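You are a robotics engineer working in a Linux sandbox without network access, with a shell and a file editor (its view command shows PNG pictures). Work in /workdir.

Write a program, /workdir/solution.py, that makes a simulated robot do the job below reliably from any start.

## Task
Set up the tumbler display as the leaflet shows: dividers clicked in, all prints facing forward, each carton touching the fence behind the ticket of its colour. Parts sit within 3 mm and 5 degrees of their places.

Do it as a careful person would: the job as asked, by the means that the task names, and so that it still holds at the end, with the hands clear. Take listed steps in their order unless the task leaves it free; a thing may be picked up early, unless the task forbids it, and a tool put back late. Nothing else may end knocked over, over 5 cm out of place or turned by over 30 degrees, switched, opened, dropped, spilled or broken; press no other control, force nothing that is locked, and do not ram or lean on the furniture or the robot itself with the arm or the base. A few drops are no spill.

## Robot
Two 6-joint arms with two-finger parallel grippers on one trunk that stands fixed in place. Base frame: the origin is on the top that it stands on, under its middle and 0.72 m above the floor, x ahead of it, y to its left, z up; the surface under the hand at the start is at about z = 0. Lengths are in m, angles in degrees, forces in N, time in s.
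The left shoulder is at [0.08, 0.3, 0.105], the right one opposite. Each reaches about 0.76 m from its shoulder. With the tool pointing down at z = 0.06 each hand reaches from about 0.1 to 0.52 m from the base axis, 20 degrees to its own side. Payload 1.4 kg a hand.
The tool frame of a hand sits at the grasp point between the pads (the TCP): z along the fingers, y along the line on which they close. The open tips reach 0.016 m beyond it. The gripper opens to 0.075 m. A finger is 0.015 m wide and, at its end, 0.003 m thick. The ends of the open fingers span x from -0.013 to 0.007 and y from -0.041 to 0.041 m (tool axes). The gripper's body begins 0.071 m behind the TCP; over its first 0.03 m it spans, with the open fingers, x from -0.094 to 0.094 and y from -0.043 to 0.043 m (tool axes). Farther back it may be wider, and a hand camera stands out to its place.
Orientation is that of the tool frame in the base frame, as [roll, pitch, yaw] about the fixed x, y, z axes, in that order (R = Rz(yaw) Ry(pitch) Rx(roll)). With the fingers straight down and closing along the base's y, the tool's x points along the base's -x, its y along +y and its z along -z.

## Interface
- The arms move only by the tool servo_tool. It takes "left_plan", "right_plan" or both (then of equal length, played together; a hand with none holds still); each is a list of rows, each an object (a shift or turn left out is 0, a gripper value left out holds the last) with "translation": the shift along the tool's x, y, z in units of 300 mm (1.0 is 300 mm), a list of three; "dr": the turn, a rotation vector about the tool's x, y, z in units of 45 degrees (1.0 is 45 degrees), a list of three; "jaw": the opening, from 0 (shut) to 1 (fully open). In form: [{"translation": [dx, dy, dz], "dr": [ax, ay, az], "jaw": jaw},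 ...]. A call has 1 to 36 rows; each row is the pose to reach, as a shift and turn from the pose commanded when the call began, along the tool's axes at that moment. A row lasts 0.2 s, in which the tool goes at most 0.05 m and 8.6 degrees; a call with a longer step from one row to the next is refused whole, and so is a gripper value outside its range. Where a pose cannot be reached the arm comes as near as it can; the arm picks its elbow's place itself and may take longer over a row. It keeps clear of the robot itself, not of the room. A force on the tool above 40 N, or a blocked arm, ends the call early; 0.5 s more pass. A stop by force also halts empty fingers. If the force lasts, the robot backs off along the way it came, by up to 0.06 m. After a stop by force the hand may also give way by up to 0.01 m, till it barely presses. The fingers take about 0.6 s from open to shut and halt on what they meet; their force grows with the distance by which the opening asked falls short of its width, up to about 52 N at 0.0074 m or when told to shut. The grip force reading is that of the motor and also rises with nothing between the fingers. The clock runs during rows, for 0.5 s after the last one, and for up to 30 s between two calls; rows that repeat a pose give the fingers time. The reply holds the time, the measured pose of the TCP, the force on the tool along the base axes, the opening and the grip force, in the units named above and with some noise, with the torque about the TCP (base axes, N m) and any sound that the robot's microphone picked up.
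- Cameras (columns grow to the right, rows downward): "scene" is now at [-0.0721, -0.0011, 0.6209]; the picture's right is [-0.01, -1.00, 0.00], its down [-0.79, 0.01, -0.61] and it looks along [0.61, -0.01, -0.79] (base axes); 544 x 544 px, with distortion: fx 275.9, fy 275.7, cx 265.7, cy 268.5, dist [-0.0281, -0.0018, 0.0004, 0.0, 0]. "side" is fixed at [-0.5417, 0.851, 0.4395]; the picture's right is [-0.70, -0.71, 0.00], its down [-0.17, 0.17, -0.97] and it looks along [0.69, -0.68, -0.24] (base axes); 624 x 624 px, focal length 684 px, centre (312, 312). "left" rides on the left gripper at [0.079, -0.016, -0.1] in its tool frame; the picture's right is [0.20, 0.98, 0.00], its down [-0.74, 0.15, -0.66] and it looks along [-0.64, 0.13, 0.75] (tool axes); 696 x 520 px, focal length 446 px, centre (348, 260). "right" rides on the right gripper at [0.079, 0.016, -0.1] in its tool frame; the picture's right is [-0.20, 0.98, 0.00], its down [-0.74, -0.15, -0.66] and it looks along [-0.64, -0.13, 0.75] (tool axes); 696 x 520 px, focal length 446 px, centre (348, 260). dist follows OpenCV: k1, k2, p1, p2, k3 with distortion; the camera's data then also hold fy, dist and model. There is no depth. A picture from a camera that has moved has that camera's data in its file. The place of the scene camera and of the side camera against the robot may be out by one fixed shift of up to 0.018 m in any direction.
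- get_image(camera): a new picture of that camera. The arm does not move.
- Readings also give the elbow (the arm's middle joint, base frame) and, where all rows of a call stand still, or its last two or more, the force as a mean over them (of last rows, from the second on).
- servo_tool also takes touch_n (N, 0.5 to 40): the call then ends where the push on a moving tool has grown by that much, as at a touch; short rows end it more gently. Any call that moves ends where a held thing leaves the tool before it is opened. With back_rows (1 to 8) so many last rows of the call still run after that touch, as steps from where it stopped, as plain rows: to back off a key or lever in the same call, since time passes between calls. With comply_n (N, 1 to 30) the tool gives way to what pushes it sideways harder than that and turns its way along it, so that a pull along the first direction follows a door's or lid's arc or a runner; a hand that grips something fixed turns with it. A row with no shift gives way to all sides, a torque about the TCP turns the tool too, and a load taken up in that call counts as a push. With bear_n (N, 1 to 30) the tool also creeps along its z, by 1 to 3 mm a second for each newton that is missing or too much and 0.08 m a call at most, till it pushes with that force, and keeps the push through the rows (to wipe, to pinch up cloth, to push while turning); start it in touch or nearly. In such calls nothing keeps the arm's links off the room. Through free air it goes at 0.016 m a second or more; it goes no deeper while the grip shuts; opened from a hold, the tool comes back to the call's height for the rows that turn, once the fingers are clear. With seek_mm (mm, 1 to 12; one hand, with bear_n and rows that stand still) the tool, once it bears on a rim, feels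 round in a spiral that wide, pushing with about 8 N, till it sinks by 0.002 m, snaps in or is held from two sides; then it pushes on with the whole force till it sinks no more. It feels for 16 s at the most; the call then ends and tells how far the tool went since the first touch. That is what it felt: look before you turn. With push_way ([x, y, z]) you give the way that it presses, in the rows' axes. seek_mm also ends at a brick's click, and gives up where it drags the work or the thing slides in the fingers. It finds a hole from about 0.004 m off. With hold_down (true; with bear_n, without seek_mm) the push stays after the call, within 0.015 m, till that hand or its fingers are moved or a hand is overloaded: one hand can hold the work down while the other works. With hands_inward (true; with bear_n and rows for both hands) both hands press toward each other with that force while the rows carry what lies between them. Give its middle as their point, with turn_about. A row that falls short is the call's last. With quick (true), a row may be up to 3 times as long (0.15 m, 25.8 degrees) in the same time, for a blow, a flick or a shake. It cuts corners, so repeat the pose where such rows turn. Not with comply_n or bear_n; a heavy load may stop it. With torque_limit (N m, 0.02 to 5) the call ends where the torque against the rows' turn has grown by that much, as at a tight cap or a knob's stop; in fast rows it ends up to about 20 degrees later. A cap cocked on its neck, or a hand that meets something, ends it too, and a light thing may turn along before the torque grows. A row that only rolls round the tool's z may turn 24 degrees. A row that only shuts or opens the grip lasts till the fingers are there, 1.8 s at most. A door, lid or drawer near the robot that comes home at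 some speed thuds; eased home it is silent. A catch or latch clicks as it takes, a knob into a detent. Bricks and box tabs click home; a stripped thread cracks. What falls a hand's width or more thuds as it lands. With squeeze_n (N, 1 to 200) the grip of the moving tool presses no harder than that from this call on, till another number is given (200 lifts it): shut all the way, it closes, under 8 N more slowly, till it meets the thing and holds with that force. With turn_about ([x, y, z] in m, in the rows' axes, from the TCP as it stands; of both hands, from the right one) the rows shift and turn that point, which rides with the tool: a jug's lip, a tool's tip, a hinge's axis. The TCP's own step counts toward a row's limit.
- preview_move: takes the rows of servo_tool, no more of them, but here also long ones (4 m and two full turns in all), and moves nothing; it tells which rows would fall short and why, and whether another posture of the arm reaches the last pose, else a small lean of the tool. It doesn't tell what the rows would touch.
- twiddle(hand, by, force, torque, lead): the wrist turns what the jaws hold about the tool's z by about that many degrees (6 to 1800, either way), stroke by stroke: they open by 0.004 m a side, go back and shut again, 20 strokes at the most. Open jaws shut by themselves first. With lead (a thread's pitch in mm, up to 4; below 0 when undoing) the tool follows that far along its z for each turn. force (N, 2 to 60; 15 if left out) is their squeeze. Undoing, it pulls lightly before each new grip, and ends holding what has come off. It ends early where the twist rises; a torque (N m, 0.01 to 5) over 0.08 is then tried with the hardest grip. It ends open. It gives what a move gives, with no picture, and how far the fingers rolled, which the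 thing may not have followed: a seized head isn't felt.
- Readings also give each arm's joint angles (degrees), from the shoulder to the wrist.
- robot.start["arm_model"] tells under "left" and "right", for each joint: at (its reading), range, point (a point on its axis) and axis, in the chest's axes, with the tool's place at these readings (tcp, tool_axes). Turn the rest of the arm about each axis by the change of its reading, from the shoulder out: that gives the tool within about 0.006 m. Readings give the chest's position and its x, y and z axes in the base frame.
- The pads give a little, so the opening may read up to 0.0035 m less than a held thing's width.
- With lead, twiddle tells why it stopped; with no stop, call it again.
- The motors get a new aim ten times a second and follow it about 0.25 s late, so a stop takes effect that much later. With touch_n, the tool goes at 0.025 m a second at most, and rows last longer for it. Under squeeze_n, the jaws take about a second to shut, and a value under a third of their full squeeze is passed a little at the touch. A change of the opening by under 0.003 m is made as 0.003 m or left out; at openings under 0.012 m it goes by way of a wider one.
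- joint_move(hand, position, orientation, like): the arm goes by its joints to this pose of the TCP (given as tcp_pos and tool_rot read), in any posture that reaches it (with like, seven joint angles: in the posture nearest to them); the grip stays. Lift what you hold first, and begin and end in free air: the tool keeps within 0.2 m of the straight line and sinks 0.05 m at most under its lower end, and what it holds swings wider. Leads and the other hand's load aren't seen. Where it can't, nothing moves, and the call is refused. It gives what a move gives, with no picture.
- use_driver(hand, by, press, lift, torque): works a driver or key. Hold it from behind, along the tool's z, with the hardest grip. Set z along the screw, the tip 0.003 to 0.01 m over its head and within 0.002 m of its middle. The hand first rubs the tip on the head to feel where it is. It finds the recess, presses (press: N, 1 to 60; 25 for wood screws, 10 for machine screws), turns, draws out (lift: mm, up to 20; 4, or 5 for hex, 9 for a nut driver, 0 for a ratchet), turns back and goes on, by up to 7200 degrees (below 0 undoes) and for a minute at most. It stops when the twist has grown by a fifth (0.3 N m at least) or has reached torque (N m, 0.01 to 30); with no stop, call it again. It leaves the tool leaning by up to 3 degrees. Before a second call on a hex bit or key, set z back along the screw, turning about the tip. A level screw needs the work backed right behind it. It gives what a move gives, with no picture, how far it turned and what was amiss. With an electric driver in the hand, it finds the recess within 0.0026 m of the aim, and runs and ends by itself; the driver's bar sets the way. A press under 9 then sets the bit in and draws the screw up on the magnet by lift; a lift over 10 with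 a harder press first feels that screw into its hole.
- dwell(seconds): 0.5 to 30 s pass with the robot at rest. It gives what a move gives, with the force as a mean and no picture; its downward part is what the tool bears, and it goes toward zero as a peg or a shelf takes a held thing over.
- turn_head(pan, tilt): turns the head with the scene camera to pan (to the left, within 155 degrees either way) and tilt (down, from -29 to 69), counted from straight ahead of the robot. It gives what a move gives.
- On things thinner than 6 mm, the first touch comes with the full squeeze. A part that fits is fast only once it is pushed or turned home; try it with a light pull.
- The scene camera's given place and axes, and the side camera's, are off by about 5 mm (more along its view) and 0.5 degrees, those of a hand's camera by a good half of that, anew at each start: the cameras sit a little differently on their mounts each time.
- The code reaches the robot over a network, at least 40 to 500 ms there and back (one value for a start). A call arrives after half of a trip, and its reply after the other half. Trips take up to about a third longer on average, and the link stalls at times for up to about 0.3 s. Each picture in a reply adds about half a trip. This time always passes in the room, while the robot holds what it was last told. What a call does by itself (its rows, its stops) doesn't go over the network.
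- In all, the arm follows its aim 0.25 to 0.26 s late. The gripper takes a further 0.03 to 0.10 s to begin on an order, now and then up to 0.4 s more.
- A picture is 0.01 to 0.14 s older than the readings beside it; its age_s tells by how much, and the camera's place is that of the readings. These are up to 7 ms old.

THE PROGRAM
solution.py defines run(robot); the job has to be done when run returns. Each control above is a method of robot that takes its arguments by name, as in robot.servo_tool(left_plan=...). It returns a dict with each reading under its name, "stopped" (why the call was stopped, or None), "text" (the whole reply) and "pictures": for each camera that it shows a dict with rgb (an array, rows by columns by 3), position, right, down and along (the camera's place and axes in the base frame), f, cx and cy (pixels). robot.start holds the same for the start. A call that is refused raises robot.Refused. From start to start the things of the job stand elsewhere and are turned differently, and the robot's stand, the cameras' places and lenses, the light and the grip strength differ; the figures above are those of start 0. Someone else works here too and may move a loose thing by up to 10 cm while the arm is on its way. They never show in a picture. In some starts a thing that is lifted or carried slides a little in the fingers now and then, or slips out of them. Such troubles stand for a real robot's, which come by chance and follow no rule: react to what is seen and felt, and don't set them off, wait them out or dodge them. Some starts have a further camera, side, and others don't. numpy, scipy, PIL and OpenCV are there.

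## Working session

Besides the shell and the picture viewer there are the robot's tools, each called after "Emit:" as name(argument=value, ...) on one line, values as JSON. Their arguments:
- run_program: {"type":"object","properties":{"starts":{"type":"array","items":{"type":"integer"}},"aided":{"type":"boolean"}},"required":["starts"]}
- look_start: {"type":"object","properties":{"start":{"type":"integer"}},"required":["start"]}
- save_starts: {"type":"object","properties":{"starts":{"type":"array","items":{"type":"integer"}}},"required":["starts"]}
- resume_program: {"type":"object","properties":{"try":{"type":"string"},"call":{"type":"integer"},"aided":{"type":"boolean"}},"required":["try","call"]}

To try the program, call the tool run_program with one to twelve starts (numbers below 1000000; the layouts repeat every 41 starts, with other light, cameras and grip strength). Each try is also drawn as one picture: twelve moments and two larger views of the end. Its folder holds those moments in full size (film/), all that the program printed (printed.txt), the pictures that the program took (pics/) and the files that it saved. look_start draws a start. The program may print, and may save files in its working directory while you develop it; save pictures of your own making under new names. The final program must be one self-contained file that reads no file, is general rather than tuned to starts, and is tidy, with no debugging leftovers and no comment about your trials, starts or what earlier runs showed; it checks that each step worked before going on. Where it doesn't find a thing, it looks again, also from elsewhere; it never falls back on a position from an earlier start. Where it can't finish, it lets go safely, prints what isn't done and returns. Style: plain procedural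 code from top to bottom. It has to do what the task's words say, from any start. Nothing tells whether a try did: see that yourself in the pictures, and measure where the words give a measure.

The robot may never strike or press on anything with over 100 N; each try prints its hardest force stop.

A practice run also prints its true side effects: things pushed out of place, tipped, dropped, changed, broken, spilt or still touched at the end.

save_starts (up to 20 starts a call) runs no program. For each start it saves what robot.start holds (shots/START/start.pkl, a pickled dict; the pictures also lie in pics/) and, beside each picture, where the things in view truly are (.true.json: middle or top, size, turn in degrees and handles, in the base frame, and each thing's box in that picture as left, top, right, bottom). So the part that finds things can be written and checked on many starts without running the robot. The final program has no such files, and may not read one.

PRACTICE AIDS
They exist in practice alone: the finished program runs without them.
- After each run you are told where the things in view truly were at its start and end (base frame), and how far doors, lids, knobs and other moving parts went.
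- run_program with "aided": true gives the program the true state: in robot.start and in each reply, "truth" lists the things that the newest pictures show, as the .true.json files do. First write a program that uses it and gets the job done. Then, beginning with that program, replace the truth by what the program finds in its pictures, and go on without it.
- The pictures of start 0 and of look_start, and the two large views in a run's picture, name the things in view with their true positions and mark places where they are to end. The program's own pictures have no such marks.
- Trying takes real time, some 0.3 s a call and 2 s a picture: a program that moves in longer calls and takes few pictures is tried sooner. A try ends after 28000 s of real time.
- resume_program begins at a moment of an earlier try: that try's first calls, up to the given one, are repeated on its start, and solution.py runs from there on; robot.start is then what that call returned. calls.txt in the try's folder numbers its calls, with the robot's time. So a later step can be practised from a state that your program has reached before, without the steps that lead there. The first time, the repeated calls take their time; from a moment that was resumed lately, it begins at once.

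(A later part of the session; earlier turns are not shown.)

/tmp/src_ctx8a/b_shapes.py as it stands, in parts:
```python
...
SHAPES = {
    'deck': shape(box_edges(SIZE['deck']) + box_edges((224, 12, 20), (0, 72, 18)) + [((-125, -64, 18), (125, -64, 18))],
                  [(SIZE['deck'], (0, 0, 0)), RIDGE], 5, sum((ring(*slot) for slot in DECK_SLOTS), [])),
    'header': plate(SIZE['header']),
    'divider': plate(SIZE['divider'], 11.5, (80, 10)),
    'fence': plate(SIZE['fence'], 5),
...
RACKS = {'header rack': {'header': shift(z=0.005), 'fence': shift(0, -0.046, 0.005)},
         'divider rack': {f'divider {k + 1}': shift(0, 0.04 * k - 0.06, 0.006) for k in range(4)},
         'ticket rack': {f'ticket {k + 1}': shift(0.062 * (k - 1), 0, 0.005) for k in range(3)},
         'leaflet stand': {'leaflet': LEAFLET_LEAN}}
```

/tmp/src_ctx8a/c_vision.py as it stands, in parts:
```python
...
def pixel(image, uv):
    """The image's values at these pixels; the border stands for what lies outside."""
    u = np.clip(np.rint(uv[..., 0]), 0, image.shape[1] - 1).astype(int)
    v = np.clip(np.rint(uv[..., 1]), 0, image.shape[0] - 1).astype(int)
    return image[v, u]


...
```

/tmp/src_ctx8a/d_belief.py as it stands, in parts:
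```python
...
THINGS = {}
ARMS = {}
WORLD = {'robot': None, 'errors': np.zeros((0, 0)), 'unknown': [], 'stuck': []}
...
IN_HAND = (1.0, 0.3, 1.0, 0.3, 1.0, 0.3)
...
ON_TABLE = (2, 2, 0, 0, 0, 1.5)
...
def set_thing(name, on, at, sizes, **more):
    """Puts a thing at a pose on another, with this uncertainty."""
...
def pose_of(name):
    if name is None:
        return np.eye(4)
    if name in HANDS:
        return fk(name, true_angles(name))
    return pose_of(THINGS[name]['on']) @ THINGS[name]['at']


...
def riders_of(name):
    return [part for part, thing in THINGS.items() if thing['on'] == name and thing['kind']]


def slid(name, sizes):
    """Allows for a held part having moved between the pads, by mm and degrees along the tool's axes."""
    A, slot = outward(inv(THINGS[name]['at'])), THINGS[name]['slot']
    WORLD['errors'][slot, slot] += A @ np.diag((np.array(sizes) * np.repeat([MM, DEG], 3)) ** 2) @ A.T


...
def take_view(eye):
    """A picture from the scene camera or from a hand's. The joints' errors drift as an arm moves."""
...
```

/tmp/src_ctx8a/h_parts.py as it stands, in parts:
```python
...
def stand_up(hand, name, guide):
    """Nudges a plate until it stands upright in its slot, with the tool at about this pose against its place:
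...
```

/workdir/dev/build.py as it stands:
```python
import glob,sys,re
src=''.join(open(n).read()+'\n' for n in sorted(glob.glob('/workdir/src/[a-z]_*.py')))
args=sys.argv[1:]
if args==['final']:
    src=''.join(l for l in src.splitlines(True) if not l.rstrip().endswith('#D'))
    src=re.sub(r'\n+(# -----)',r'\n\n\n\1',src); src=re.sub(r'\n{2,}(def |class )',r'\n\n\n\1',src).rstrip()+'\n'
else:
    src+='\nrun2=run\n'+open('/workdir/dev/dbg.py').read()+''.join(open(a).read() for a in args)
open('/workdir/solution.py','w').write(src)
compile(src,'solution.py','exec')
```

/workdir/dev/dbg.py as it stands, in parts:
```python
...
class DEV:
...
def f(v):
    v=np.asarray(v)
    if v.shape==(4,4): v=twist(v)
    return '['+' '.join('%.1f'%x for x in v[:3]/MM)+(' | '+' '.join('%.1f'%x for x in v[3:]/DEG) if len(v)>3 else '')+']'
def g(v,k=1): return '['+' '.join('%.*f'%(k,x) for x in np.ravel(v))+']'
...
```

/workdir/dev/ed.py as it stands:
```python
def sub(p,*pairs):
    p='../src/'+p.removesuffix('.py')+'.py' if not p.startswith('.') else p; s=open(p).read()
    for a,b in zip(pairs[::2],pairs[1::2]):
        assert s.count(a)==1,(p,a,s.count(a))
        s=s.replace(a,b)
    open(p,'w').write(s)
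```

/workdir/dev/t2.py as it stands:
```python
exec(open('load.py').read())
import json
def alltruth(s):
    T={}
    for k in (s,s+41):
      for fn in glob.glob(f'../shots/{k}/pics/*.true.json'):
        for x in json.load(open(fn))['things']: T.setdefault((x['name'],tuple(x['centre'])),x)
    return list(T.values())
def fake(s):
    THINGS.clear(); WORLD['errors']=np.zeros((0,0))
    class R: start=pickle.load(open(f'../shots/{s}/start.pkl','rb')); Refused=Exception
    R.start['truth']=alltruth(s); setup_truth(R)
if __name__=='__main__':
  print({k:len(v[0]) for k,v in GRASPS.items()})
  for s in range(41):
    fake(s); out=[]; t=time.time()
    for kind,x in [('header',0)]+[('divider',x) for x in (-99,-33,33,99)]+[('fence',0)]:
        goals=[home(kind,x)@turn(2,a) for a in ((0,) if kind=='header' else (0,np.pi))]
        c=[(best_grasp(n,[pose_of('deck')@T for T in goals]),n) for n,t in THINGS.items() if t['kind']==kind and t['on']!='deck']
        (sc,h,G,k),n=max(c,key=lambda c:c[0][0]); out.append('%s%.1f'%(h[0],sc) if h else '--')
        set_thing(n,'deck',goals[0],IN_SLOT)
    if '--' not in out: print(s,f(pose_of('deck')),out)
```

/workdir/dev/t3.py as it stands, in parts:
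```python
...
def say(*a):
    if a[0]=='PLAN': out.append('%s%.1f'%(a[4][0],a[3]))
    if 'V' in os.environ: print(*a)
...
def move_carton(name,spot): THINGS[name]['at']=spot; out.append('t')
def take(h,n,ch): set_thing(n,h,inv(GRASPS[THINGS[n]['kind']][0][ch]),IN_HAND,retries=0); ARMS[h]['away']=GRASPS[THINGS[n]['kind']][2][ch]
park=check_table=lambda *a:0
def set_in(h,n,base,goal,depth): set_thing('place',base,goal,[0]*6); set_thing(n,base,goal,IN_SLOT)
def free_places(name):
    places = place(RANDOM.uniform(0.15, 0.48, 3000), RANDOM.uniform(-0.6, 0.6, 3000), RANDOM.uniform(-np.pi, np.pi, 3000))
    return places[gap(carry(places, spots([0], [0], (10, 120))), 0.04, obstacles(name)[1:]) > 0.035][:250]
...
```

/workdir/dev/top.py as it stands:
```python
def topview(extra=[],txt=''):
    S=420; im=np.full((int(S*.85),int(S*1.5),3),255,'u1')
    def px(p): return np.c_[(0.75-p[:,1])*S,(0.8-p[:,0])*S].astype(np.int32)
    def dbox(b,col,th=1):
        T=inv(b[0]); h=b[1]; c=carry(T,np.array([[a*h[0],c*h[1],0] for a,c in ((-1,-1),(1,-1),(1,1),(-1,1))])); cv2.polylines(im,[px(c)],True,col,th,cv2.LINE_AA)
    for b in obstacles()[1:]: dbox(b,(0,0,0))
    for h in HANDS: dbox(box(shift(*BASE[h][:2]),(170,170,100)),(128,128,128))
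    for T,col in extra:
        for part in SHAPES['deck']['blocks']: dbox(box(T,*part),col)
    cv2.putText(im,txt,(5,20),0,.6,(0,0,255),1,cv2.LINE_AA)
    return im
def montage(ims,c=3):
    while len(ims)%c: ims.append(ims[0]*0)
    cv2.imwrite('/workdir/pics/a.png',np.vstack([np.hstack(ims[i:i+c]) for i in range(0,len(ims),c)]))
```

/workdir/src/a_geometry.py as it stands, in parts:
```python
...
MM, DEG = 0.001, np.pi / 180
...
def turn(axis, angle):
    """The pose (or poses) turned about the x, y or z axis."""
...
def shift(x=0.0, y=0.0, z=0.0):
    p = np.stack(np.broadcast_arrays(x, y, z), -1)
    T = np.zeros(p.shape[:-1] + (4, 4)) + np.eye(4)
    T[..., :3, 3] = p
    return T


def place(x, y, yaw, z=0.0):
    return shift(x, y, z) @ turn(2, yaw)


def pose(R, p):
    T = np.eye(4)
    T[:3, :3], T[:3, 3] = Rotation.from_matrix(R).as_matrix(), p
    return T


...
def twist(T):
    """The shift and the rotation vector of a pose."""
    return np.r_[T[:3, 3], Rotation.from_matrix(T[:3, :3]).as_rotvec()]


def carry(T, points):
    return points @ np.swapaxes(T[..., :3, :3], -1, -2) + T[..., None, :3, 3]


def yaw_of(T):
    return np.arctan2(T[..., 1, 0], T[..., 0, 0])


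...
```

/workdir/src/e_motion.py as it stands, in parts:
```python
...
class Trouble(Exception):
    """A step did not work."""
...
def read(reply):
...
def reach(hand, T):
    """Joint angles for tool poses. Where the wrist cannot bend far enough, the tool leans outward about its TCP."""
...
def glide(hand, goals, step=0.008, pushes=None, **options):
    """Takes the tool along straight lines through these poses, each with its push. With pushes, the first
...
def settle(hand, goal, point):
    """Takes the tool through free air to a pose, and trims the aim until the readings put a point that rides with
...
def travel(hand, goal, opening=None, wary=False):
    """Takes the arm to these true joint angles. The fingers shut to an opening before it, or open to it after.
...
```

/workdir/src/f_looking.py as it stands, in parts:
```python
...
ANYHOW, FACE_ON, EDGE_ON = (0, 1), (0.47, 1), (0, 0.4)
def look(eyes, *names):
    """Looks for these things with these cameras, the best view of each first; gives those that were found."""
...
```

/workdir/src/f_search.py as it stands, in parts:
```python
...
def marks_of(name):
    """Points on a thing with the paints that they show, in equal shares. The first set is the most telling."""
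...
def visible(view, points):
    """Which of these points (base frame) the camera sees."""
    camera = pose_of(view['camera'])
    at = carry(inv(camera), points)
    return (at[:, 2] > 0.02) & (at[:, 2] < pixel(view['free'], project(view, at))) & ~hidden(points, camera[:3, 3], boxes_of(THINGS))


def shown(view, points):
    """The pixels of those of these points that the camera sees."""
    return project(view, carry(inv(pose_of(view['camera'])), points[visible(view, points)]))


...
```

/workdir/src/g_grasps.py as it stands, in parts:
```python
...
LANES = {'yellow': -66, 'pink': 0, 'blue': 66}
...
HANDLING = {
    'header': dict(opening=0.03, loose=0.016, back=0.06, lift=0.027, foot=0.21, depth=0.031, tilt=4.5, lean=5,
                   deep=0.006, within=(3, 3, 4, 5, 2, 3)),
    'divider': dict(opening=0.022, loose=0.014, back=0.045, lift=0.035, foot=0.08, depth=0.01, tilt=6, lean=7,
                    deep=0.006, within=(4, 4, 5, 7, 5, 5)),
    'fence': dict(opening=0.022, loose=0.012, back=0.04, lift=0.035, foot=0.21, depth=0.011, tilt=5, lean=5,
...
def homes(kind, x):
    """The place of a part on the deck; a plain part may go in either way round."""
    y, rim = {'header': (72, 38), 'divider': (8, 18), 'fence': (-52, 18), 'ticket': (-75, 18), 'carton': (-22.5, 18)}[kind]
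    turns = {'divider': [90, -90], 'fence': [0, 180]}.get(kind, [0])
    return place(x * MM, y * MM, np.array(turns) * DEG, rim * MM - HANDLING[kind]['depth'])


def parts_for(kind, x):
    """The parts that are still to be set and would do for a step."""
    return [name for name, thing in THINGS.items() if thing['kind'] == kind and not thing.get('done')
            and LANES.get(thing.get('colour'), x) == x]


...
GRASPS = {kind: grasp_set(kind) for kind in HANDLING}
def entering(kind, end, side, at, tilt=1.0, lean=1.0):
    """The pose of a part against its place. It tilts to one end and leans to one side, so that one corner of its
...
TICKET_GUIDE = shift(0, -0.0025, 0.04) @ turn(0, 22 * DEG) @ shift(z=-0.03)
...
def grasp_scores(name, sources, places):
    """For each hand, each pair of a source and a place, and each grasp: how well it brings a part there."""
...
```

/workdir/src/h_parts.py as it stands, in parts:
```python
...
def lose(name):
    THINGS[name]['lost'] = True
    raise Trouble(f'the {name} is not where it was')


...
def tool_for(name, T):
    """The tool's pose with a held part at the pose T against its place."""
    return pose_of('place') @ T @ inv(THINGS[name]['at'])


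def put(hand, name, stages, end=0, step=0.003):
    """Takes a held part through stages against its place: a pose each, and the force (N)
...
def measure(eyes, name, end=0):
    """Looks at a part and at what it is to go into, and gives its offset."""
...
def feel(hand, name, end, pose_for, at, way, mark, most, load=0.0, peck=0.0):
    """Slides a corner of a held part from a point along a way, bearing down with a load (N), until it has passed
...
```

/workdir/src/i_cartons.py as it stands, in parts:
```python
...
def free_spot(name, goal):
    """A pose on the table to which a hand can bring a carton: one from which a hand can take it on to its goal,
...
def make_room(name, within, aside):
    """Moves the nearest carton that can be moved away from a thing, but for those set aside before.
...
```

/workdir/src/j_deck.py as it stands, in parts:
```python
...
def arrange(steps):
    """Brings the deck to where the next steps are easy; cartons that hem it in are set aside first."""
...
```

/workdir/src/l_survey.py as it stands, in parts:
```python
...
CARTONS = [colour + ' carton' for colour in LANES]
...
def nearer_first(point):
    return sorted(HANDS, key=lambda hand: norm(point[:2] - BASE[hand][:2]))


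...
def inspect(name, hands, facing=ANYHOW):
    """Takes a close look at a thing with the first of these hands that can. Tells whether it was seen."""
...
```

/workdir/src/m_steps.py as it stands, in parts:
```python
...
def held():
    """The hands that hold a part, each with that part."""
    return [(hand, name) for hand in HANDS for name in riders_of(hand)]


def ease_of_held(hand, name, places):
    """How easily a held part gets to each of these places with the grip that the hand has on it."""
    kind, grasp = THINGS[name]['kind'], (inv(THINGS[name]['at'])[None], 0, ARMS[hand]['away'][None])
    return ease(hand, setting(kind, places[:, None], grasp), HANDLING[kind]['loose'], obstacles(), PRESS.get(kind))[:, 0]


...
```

```bash
cd /workdir/dev; cat > an51.py <<'E'
import glob,re,numpy as np
for fn in sorted(glob.glob('../runs/03[3-9]*/out.txt')):
    L=open(fn).read().splitlines(); out=[]
    for i,l in enumerate(L):
        m=re.match(r'  offset \[(\S+) (\S+) (\S+) \| (\S+) (\S+) (\S+)\]',l)
        if m and i+1<len(L) and 'carton' in L[i+1] and 'TRUE' in L[i+1]:
            v=list(map(float,m.groups())); t=re.findall(r'\[([-\d. ]+)\]',L[i+1]); t,b=(np.array(x.split(),float) for x in t[:2])
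            if 25<v[2]<48 and abs(v[4])<6: out.append('%.1f(%.1f,x%.1f)'%(v[2],t[2]-b[2],t[0]-b[0]))
    print(fn[8:20],' '.join(out))
E
python3 an51.py
```

```text
033_start263 
033_start264 
034_start263 
035_start266 36.7(-0.2,x-1.8) 33.8(0.7,x-1.3) 35.4(0.1,x-1.2)
035_start267 36.4(-0.9,x0.9) 36.9(0.6,x1.7) 35.6(-0.1,x0.3)
035_start268 35.2(-0.7,x-0.9) 32.6(0.9,x-2.7) 34.6(-0.1,x-3.5)
035_start269 35.8(-1.3,x-0.3) 35.9(-0.4,x-0.8) 35.2(0.3,x-0.7)
035_start270 36.8(0.7,x2.3) 35.2(0.3,x1.7) 36.5(1.0,x-0.1)
035_start271 34.0(0.5,x2.3) 37.3(0.2,x0.9) 35.7(-0.2,x1.2)
036_start272 34.4(-0.9,x0.0) 35.5(-1.0,x0.7) 35.3(-0.8,x-0.1)
036_start273 34.9(-1.4,x-0.3) 36.4(-0.9,x0.5) 35.6(-0.1,x-0.1)
036_start274 37.2(-0.7,x-0.2) 34.4(-0.9,x0.0) 36.2(0.3,x-0.7)
036_start275 32.0(0.5,x-0.3) 35.4(1.1,x-0.4) 37.0(0.5,x-1.0)
036_start276 32.6(-0.1,x-0.6) 35.7(-0.2,x-0.3) 33.9(0.6,x-0.4)
036_start277 34.2(-0.7,x0.3) 34.7(-0.2,x0.4) 34.7(-0.2,x-0.1)
037_start16/ 
038_start16/ 
039_start251 33.2(3.3,x2.7) 39.9(5.6,x4.0)
039_start252 
039_start262 36.7(-0.2,x0.9) 33.5(0.0,x2.8) 36.1(0.4,x0.8)
039_start278 38.7(-0.2,x0.2) 35.6(-2.1,x-1.7) 35.0(-2.5,x-2.8)
039_start279 36.0(-0.5,x0.0) 35.1(-0.6,x0.1) 33.6(-0.1,x-0.4)
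039_start280 34.4(0.1,x-1.6) 37.4(0.1,x-0.9) 34.4(3.1,x-3.7)
```

```bash
cd /workdir/dev; python3 - <<'E'
from ed import sub
# ---- lying cartons
sub('b_shapes', "LEAFLET_LEAN = turn(0, -30 * DEG)\n", """LEAFLET_LEAN = turn(0, -30 * DEG)
# A carton that has fallen over, against the point of the table under its middle.
LYING = shift(0, 0.0625, 0.028) @ turn(0, 90 * DEG)
""")
sub('d_belief', '''    """Adds to the uncertainty of a thing: mm along and degrees about its own axes."""
    slot = THINGS[name]['slot']
    WORLD['errors'][slot, slot] += np.diag((np.array(sizes) * np.repeat([MM, DEG], 3)) ** 2)
''', '''    """Adds to the uncertainty of a thing: mm along and degrees about its own axes; on the table, the base frame's."""
    thing = THINGS[name]
    A = np.kron(np.eye(2), thing['at'][:3, :3].T) if thing['on'] is None else np.eye(6)
    WORLD['errors'][thing['slot'], thing['slot']] += A @ np.diag((np.array(sizes) * np.repeat([MM, DEG], 3)) ** 2) @ A.T
''',
"SLID = (8, 0.3, 10, 0.5, 7, 0.5)\n", "SLID = (8, 0.3, 10, 0.5, 7, 0.5)\nSWUNG = (12, 0.3, 12, 0.5, 25, 0.5)\n")
sub('f_search', '''def marks_of(name):
    """Points on a thing with the paints that they show, in equal shares. The first set is the most telling."""
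    if 'carton' in name:
        return [([name.split()[0]], spots((-22, 0, 22), (-22, 0, 22), [125.2])),
                ([name.split()[0]], np.vstack([spots((-28.2, 28.2), (-22, 22), (10, 40, 70, 100)),
                                               spots((-22, 22), (-28.2, 28.2), (10, 40, 70, 100))]))]
''', '''def marks_of(name, rest):
    """Points on a thing with the paints that they show, in equal shares. The first set is the most telling.
    A carton may rest on any of its faces."""
    if 'carton' in name:
        heights = (30, 60, 90, 118)
        points = carry(rest, np.vstack([spots((-22, 0, 22), (-22, 0, 22), [125.2]), spots((-28.2, 28.2), (-23, 23), heights),
                                        spots((-23, 23), (-28.2, 28.2), heights)]))
        top = points[:, 2] > points[:, 2].max() - 0.003
        return [([name.split()[0]], points[top]), ([name.split()[0]], points[~top])]
''',
'''def search(view, name, near=(0.3, 0), within=0.75):
    """Looks for a thing that stands on the table within a distance of a point. Gives its pose, or None."""
    camera, marks, kind = pose_of(view['camera']), marks_of(name), 'carton' if 'carton' in name else name
    riders = riders_of(name)
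    solids = [(SHAPES[kind], np.eye(4))] +''', '''def search(view, name, rest, near, within):
    """Looks for a thing that rests on the table in a certain way, within a distance of a point.
    Gives how well the best pose fits, from 0 to 1, and that pose."""
    camera, marks, kind = pose_of(view['camera']), marks_of(name, rest), 'carton' if 'carton' in name else name
    riders = riders_of(name)
    solids = [(SHAPES[kind], rest)] +''',
"""place(*T[:2, 3], yaw_of(T))))
    found.sort(key=lambda pair: -pair[0])
    DEV.found = found  #D
    return found[0][1] if found and found[0][0] > 0.35 else None
""", """place(*T[:2, 3], yaw_of(T)) @ rest))
    DEV.say('  find', name, rest[2, 2] < 0.5, g(sorted([x[0] for x in found])[::-1][:3], 2), found and f(max(found, key=lambda pair: pair[0])[1]))  #D
    return max(found, key=lambda pair: pair[0], default=(0, None))
""",
'''def face_front(name):''', '''def read_ends(view, name):
    """How clearly a view shows that a carton's frame has its foot at the right end: there, the print isn't plain."""
    vote = 0
    for side in range(4):
        face = pose_of(name) @ turn(2, side * 90 * DEG) @ shift(y=-0.0282)
        eye = (inv(face) @ pose_of(view['camera']))[:3, 3]
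        plain, *ends = [np.log(pixel(view['rgb'], shown(view, carry(face, spots(xs, [0], zs)))) + 8) for xs, zs in
                        (((-24, 24), range(30, 96, 13)), (range(-15, 16, 5), (5, 9, 13, 17)), (range(-15, 16, 5), (108, 112, 116, 120)))]
        if -eye[1] > 0.3 * norm(eye) and len(plain) > 4 and min(map(len, ends)) > 12:
            foot, top = (np.percentile(norm(end - np.median(plain, 0), axis=1), 60) for end in ends)
            vote += foot - top
    return vote


def face_front(name):''')
sub('l_survey', '''    """Looks for a thing anywhere on the table, or round where it was; a rack comes with its parts."""
    known, kind = name in THINGS, 'carton' if name in CARTONS else name
    T = search(view, name, pose_of(name)[:2, 3], 0.25) if known else search(view, name)
    DEV.say('  find', name, g([x[0] for x in DEV.found[:3]], 2), T is not None and f(T))  #D
    if T is None:
        return
''', '''    """Looks for a thing anywhere on the table, or round where it was; a rack comes with its parts.
    A carton that was lost may have fallen over."""
    known, kind = name in THINGS, 'carton' if name in CARTONS else name
    area = (pose_of(name)[:2, 3], 0.25) if known else ((0.3, 0), 0.75)
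    rests = [np.eye(4)] + [LYING] * (known and name in CARTONS)
    rating, T = max((search(view, name, rest, *area) for rest in rests), key=lambda pair: pair[0])
    if rating < 0.35:
        return
''',
'''def get_to_know():''', '''def read_tickets():
    """Looks at the tickets in their rack for their colours and their fronts. Tells whether the colours are clear."""
    tickets = list(RACKS['ticket rack'])
    for name in riders_of('ticket rack') * 2:
        if THINGS[name]['votes'].max() < 0.25 or THINGS[name]['paints'].max() < 0.5:
            inspect(name, nearer_first(pose_of(name)[:3, 3]), FACE_ON)
    usual, paints = np.sign(sum(THINGS[name]['votes'] for name in tickets)), np.array([THINGS[name]['paints'] for name in tickets])
    colours = linear_sum_assignment(-paints)[1]
    for name, colour in zip(tickets, colours):
        THINGS[name].update(colour=list(LANES)[colour], votes=THINGS[name]['votes'] + 0.2 * usual)
        face_front(name)
        DEV.say('  ticket', name, THINGS[name]['colour'], g(THINGS[name]['paints']), g(THINGS[name]['votes'], 2))  #D
    return np.median(paints[range(3), colours]) > 0.4


def get_to_know():''',
"""    tickets = list(RACKS['ticket rack'])
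    for name in tickets * 2:
        if THINGS[name]['votes'].max() < 0.25 or THINGS[name]['paints'].max() < 0.5:
            inspect(name, nearer_first(pose_of(name)[:3, 3]), FACE_ON)
    usual = np.sign(sum(THINGS[name]['votes'] for name in tickets))
    for name, colour in zip(tickets, linear_sum_assignment([-THINGS[name]['paints'] for name in tickets])[1]):
        THINGS[name].update(colour=list(LANES)[colour], votes=THINGS[name]['votes'] + 0.2 * usual)
        face_front(name)
        DEV.say('  ticket', name, THINGS[name]['colour'], g(THINGS[name]['paints']), g(THINGS[name]['votes'], 2))  #D
""", "    read_tickets()\n")
sub('g_grasps', """        xs, z = {'divider': (np.arange(-24, 25, 12), 38), 'fence': (np.arange(-82.5, 83, 16.5), 34), 'carton': ([0], 107),
                 'ticket': ([-6, 0, 6], 37), 'deck': (np.arange(-90, 91, 30), 38)}[kind]
        spots = [(x, z - 6 * abs(np.sin(a * DEG)) * (kind != 'deck'), a) for x in xs for a in tilts]
        spots += [(k * 24, 35, k * a) for k in (-1, 1) for a in (30, 35, 40) if kind == 'ticket']
""", """        xs, zs = {'divider': (np.arange(-24, 25, 12), [38]), 'fence': (np.arange(-82.5, 83, 16.5), [34]),
                  'carton': ([0], [107, 92]), 'ticket': ([-6, 0, 6], [37]), 'deck': (np.arange(-90, 91, 30), [38])}[kind]
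        spots = [(x, z - 6 * abs(np.sin(a * DEG)) * (kind != 'deck'), a) for x in xs for z in zs for a in tilts]
        spots += [(k * 24, 35, k * a) for k in (-1, 1) for a in (30, 35, 40) if kind == 'ticket']
        spots += [(0, 70, k * 90) for k in (-1, 1) if kind == 'carton']
""",
"""    dislike = np.repeat(dislike, len(faces)) + 0.55 * aside * (kind == 'ticket')
""", """    deep = (kind == 'carton') & (poses[:, 2, 3] < 0.095)
    away[deep, 2] -= 0.012
    dislike = np.repeat(dislike, len(faces)) + 0.55 * aside * (kind == 'ticket') - 0.3 * deep
""",
"""    if kind == 'carton':
        seated, above = np.eye(4), entering(kind, 1, 1, (0.003, 0.008, 0.06), lean=0)
    else:
        seated = TICKET_GUIDE if kind == 'ticket' else np.eye(4)
        above = entering(kind, 1, -1, (0, 0, 0.03 + HANDLING[kind]['depth']), 0, kind == 'ticket')
    G, _, away = grasps or GRASPS[kind]
    return np.stack([T @ seated @ G, T @ seated @ G @ away, T @ above @ G])
""", """    if kind == 'carton':
        above = shift(z=0.06) @ T @ entering(kind, 1, 1, (0.003, 0.008, 0), lean=0)
    else:
        above = T @ entering(kind, 1, -1, (0, 0, 0.03 + HANDLING[kind]['depth']), 0, kind == 'ticket')
    seated, (G, _, away) = T @ TICKET_GUIDE if kind == 'ticket' else T, grasps or GRASPS[kind]
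    return np.stack([seated @ G, seated @ G @ away, above @ G])
""")
sub('h_parts', """    return T if THINGS[name]['kind'] == 'header' else place(*T[:2, 3], yaw_of(T), T[2, 3])
""", """    return T if name == 'header' or lies(name) else place(*T[:2, 3], yaw_of(T), T[2, 3])
""",
'''def upright(name):''', '''def lies(name):
    return THINGS[name]['on'] is None and pose_of(name)[2, 2] < 0.5


def upright(name):''',
"glide(hand, [start @ shift(z=lift) @ held])", "glide(hand, [shift(z=lift) @ start @ held])")
sub('i_cartons', '''def set_down(hand, name, spot):
    """Stands a held carton on a spot of the table."""
    travel(hand, reach(hand, spot @ shift(z=0.035) @ inv(THINGS[name]['at'])))
    slid(name, IN_HAND)
    look([hand, 'scene'], name)
    glide(hand, [spot @ shift(z=z) @ inv(THINGS[name]['at']) for z in (0.03, 0.004, -0.004)], 0.004)
    DEV.say('  set', f(inv(spot) @ pose_of(name)), ARMS[hand]['force'])  #D
    glide(hand, [pose_of(hand)])
    here = pose_of(name)
    set_thing(name, None, place(*here[:2, 3], yaw_of(here)), (4, 4, 0.1, 0, 0, 3))
''', '''def on_a_side(places):
    """Poses for a carton that lies at these places, on one side or another."""
    return places @ LYING @ turn(2, np.arange(len(places)) * 90 * DEG)


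def look_at_held(hand, name):
    """Looks how a part sits in the fingers, ever more widely. Tells by how much it has swung there."""
    before = THINGS[name]['at']
    for sizes in (IN_HAND, SWUNG, SWUNG):
        slid(name, sizes)
        if look([hand, 'scene'], name):
            break
    return norm(twist(inv(before) @ THINGS[name]['at'])[3:])


def set_down(hand, name, spot):
    """Puts a held carton on a spot of the table."""
    travel(hand, reach(hand, shift(z=0.04) @ spot @ inv(THINGS[name]['at'])))
    if look_at_held(hand, name) > 12 * DEG:
        raise Trouble(f'the {name} has swung in the fingers')
    if glide(hand, [shift(z=z) @ spot @ inv(THINGS[name]['at']) for z in (0.03, 0.004, -0.004)], 0.004):
        raise Trouble(f'the hand met something with the {name}')
    DEV.say('  set', f(inv(spot) @ pose_of(name)), ARMS[hand]['force'])  #D
    glide(hand, [pose_of(hand)])
    set_thing(name, None, shift(*(pose_of(name) - spot)[:2, 3]) @ spot, (4, 4, 0.1, 0, 0, 3))
''',
'''def find_lane(hand, name):''', '''def stand_up(name):
    """Stands a carton that has fallen over on its foot again. Where no grasp does that, it is first turned as it lies."""
    vote, aside = 0, []
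    for hand in nearer_first(pose_of(name)[:3, 3]) * 2:
        if abs(vote) < 0.5 and inspect(name, [hand]):
            vote += read_ends(take_view(hand), name)
            DEV.say('  ends', name, vote)  #D
    if not vote:
        lose(name)
    if vote < 0:
        set_thing(name, None, pose_of(name) @ shift(z=0.125) @ turn(1, np.pi), ON_TABLE, votes=np.zeros(4))
    for _ in range(5):
        spot, score = free_spot(name, None)
        if score > -0.2:
            return move_carton(name, spot)
        places = free_places(name)
        scores = np.minimum(grasp_scores(name, pose_of(name)[None], on_a_side(places)).max((0, 2)),
                            grasp_scores(name, on_a_side(places), places[::-1]).max((0, 2)))
        if score > -1 and (aside or scores.max() < score + 0.2):
            return move_carton(name, spot)
        if scores.max() > -1:
            aside.append(name)
            move_carton(name, on_a_side(places)[scores.argmax()])
        elif not make_room(name, 0.2, aside):
            break
    raise Trouble(f'no hand can stand the {name} up')


def find_lane(hand, name):''',
"""    for x in (-0.003, -0.006, 0):
        glide(hand, [tool_for(name, pose_for((x, 0.008, z), lean=0)) for z in (0.06, 0.056)], 0.005)
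        measure(eyes, name)
        settle(hand, tool_for(name, pose_for((x, 0.008, 0.052), lean=0)), pose_of('place')[:3, 3] + (0, 0, 0.052))
        put(hand, name, [(pose_for((x, 0.008, z), tilt, 0), (0, 0, 0)) for x, z, tilt in
                         ((x, 0.052, 1), (x, 0.0415, 1), (0.004, 0.0405, 1), (0.004, 0.039, 0), (0.001, 0.035, 0))])
        miss = measure(eyes, name)
        if miss[2] < 0.0415 and abs(miss[4]) < 4 * DEG:
            glide(hand, [tool_for(name, pose_for((0, 0.008, z), 0)) for z in (0.034, 0.007)], 0.005)
            return eyes
""", """    rim = 0.046
    for x in (-0.003, -0.006, 0, -0.009):
        glide(hand, [tool_for(name, pose_for((x, 0.008, z), lean=0)) for z in (0.062, 0.056)], 0.005)
        measure(eyes, name)
        settle(hand, tool_for(name, pose_for((x, 0.008, rim + 0.006), lean=0)), pose_of('place')[:3, 3] + (0, 0, 0.052))
        put(hand, name, [(pose_for((x, 0.008, rim + z), tilt, 0), (0, 0, 0)) for x, z, tilt in
                         ((x, 0.006, 1), (x, -0.0045, 1), (0.004, -0.0055, 1), (0.004, -0.007, 0), (0.001, -0.008, 0))])
        at, rests = feel(hand, name, 0, partial(pose_for, tilt=0, lean=0), np.array([0.001, 0.008, rim]), (0, 0, -1), -0.03, 2)
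        if not rests:
            glide(hand, [tool_for(name, pose_for((0, 0.008, z), 0)) for z in (0.027, 0.007)], 0.005)
            return eyes
        rim = np.clip(at[2], 0.039, 0.05)
""",
"""    measure(eyes, name)
    for _ in range(4):
""", """    if measure(eyes, name)[2] > 0.022:
        raise Trouble(f'the {name} does not go down in its lane')
    for _ in range(4):
""",
"if THINGS[carton]['on'] is None and 0 < far[carton] < within and carton not in aside:", "if THINGS[carton]['on'] is None and 0 < far[carton] < within and carton not in aside and not lies(carton):")
sub('m_steps', '''    """Puts a held part on a free spot of the table."""
    places = free_places(name)
    set_down(''', '''    """Puts a held part on a free spot of the table; on its side, if it can't be stood there."""
    look_at_held(hand, name)
    places = free_places(name)
    if ease_of_held(hand, name, places).max() <= 0:
        places = np.concatenate([places, on_a_side(places)])
    set_down(''',
"""    goals = homes(kind, x)
    for name in parts_for(kind, x) * 3 * (kind == 'carton'):
        if not face_front(name):
            inspect(name, nearer_first(pose_of(name)[:3, 3]), FACE_ON)
    aside = []
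    for turns in range(6):
""", """    goals, aside = homes(kind, x), []
    for turns in range(6):
        for name in parts_for(kind, x) * 3 * (kind == 'carton'):
            if not face_front(name):
                inspect(name, nearer_first(pose_of(name)[:3, 3]), FACE_ON)
                face_front(name)
""",
"visible(view, carry(pose_of(name), marks_of(name)[0][1])).mean() > 0.5", "visible(view, carry(pose_of(name), marks_of(name, np.eye(4))[0][1])).mean() > 0.5",
"""    if not held():
        arrange(steps)
""", """    if not held():
        for name in filter(lies, CARTONS):
            stand_up(name)
        if kind == 'ticket' and len(riders_of('ticket rack')) == 3 and not read_tickets():
            for name in riders_of('ticket rack') + ['ticket rack']:
                del THINGS[name]
            raise Trouble('the tickets are not where they seemed to be')
        arrange(steps)
""")
E
grep -n "search(\|marks_of(\|DEV.found" ../src/*; sed -i "s/^park=check_table=lambda \*a:0/park=check_table=lambda *a:0; read_tickets=lambda:1/" t3.py; python3 build.py; time python3 t3.py 5 6 0 12
```

```text
../src/e_motion.py:54:        short = re.search(r'out of reach.*?row (\d+)', reply['text'])
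../src/f_search.py:14:def marks_of(name, rest):
../src/f_search.py:87:def search(view, name, rest, near, within):
../src/f_search.py:90:    camera, marks, kind = pose_of(view['camera']), marks_of(name, rest), 'carton' if 'carton' in name else name
../src/l_survey.py:53:    rating, T = max((search(view, name, rest, *area) for rest in rests), key=lambda pair: pair[0])
../src/m_steps.py:81:            THINGS[name]['lost'] |= visible(view, carry(pose_of(name), marks_of(name, np.eye(4))[0][1])).mean() > 0.5
5 [ld 17/17 387 81 -149] l0.3 l0.9 l0.9 l0.8 l0.8 l0.8 t l1.1 t r1.0 t r1.1 F1.0 r0.4 r0.6 r0.7 F1.0 12s
6 [rd 4/4 300 -102 -99] r0.9 l0.9 l0.9 l0.8 [rh 12/12 280 -202 141] l0.4 l0.6 r0.9 r0.7 r0.4 F1.0 r0.5 r0.5 [rh 2/2 320 -202 151] r-0.0 F1.0 9s
0 [rd 4/4 359 11 -138] r0.6 l0.9 l0.9 l0.8 l0.8 l0.9 t l1.1 t r1.1 t r1.1 F1.0 r0.8 r0.8 r0.9 F1.0 10s
12 [ld 11/17 241 143 -120] [ld 6/6 281 163 -60] r0.2 l0.8 l0.9 l0.9 l0.5 [lh 3/3 261 123 -90] l0.6 t r1.1 t r1.0 t r1.1 F1.0 r0.6 r0.8 r0.9 F1.0 19s
real	0m52.359s
user	1m13.157s
sys	0m1.654s
```

```bash
cd /workdir; ls; wc -l src/*
```

```text
dev
pics
runs
shots
solution.py
src
src_bak11
start0
tab.py
   185 src/a_geometry.py
    89 src/b_shapes.py
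   183 src/c_vision.py
   163 src/d_belief.py
   247 src/e_motion.py
    84 src/f_looking.py
   180 src/f_search.py
   159 src/g_grasps.py
   352 src/h_parts.py
   157 src/i_cartons.py
   179 src/j_deck.py
   151 src/l_survey.py
   171 src/m_steps.py
    32 src/z_run.py
  2332 total
```

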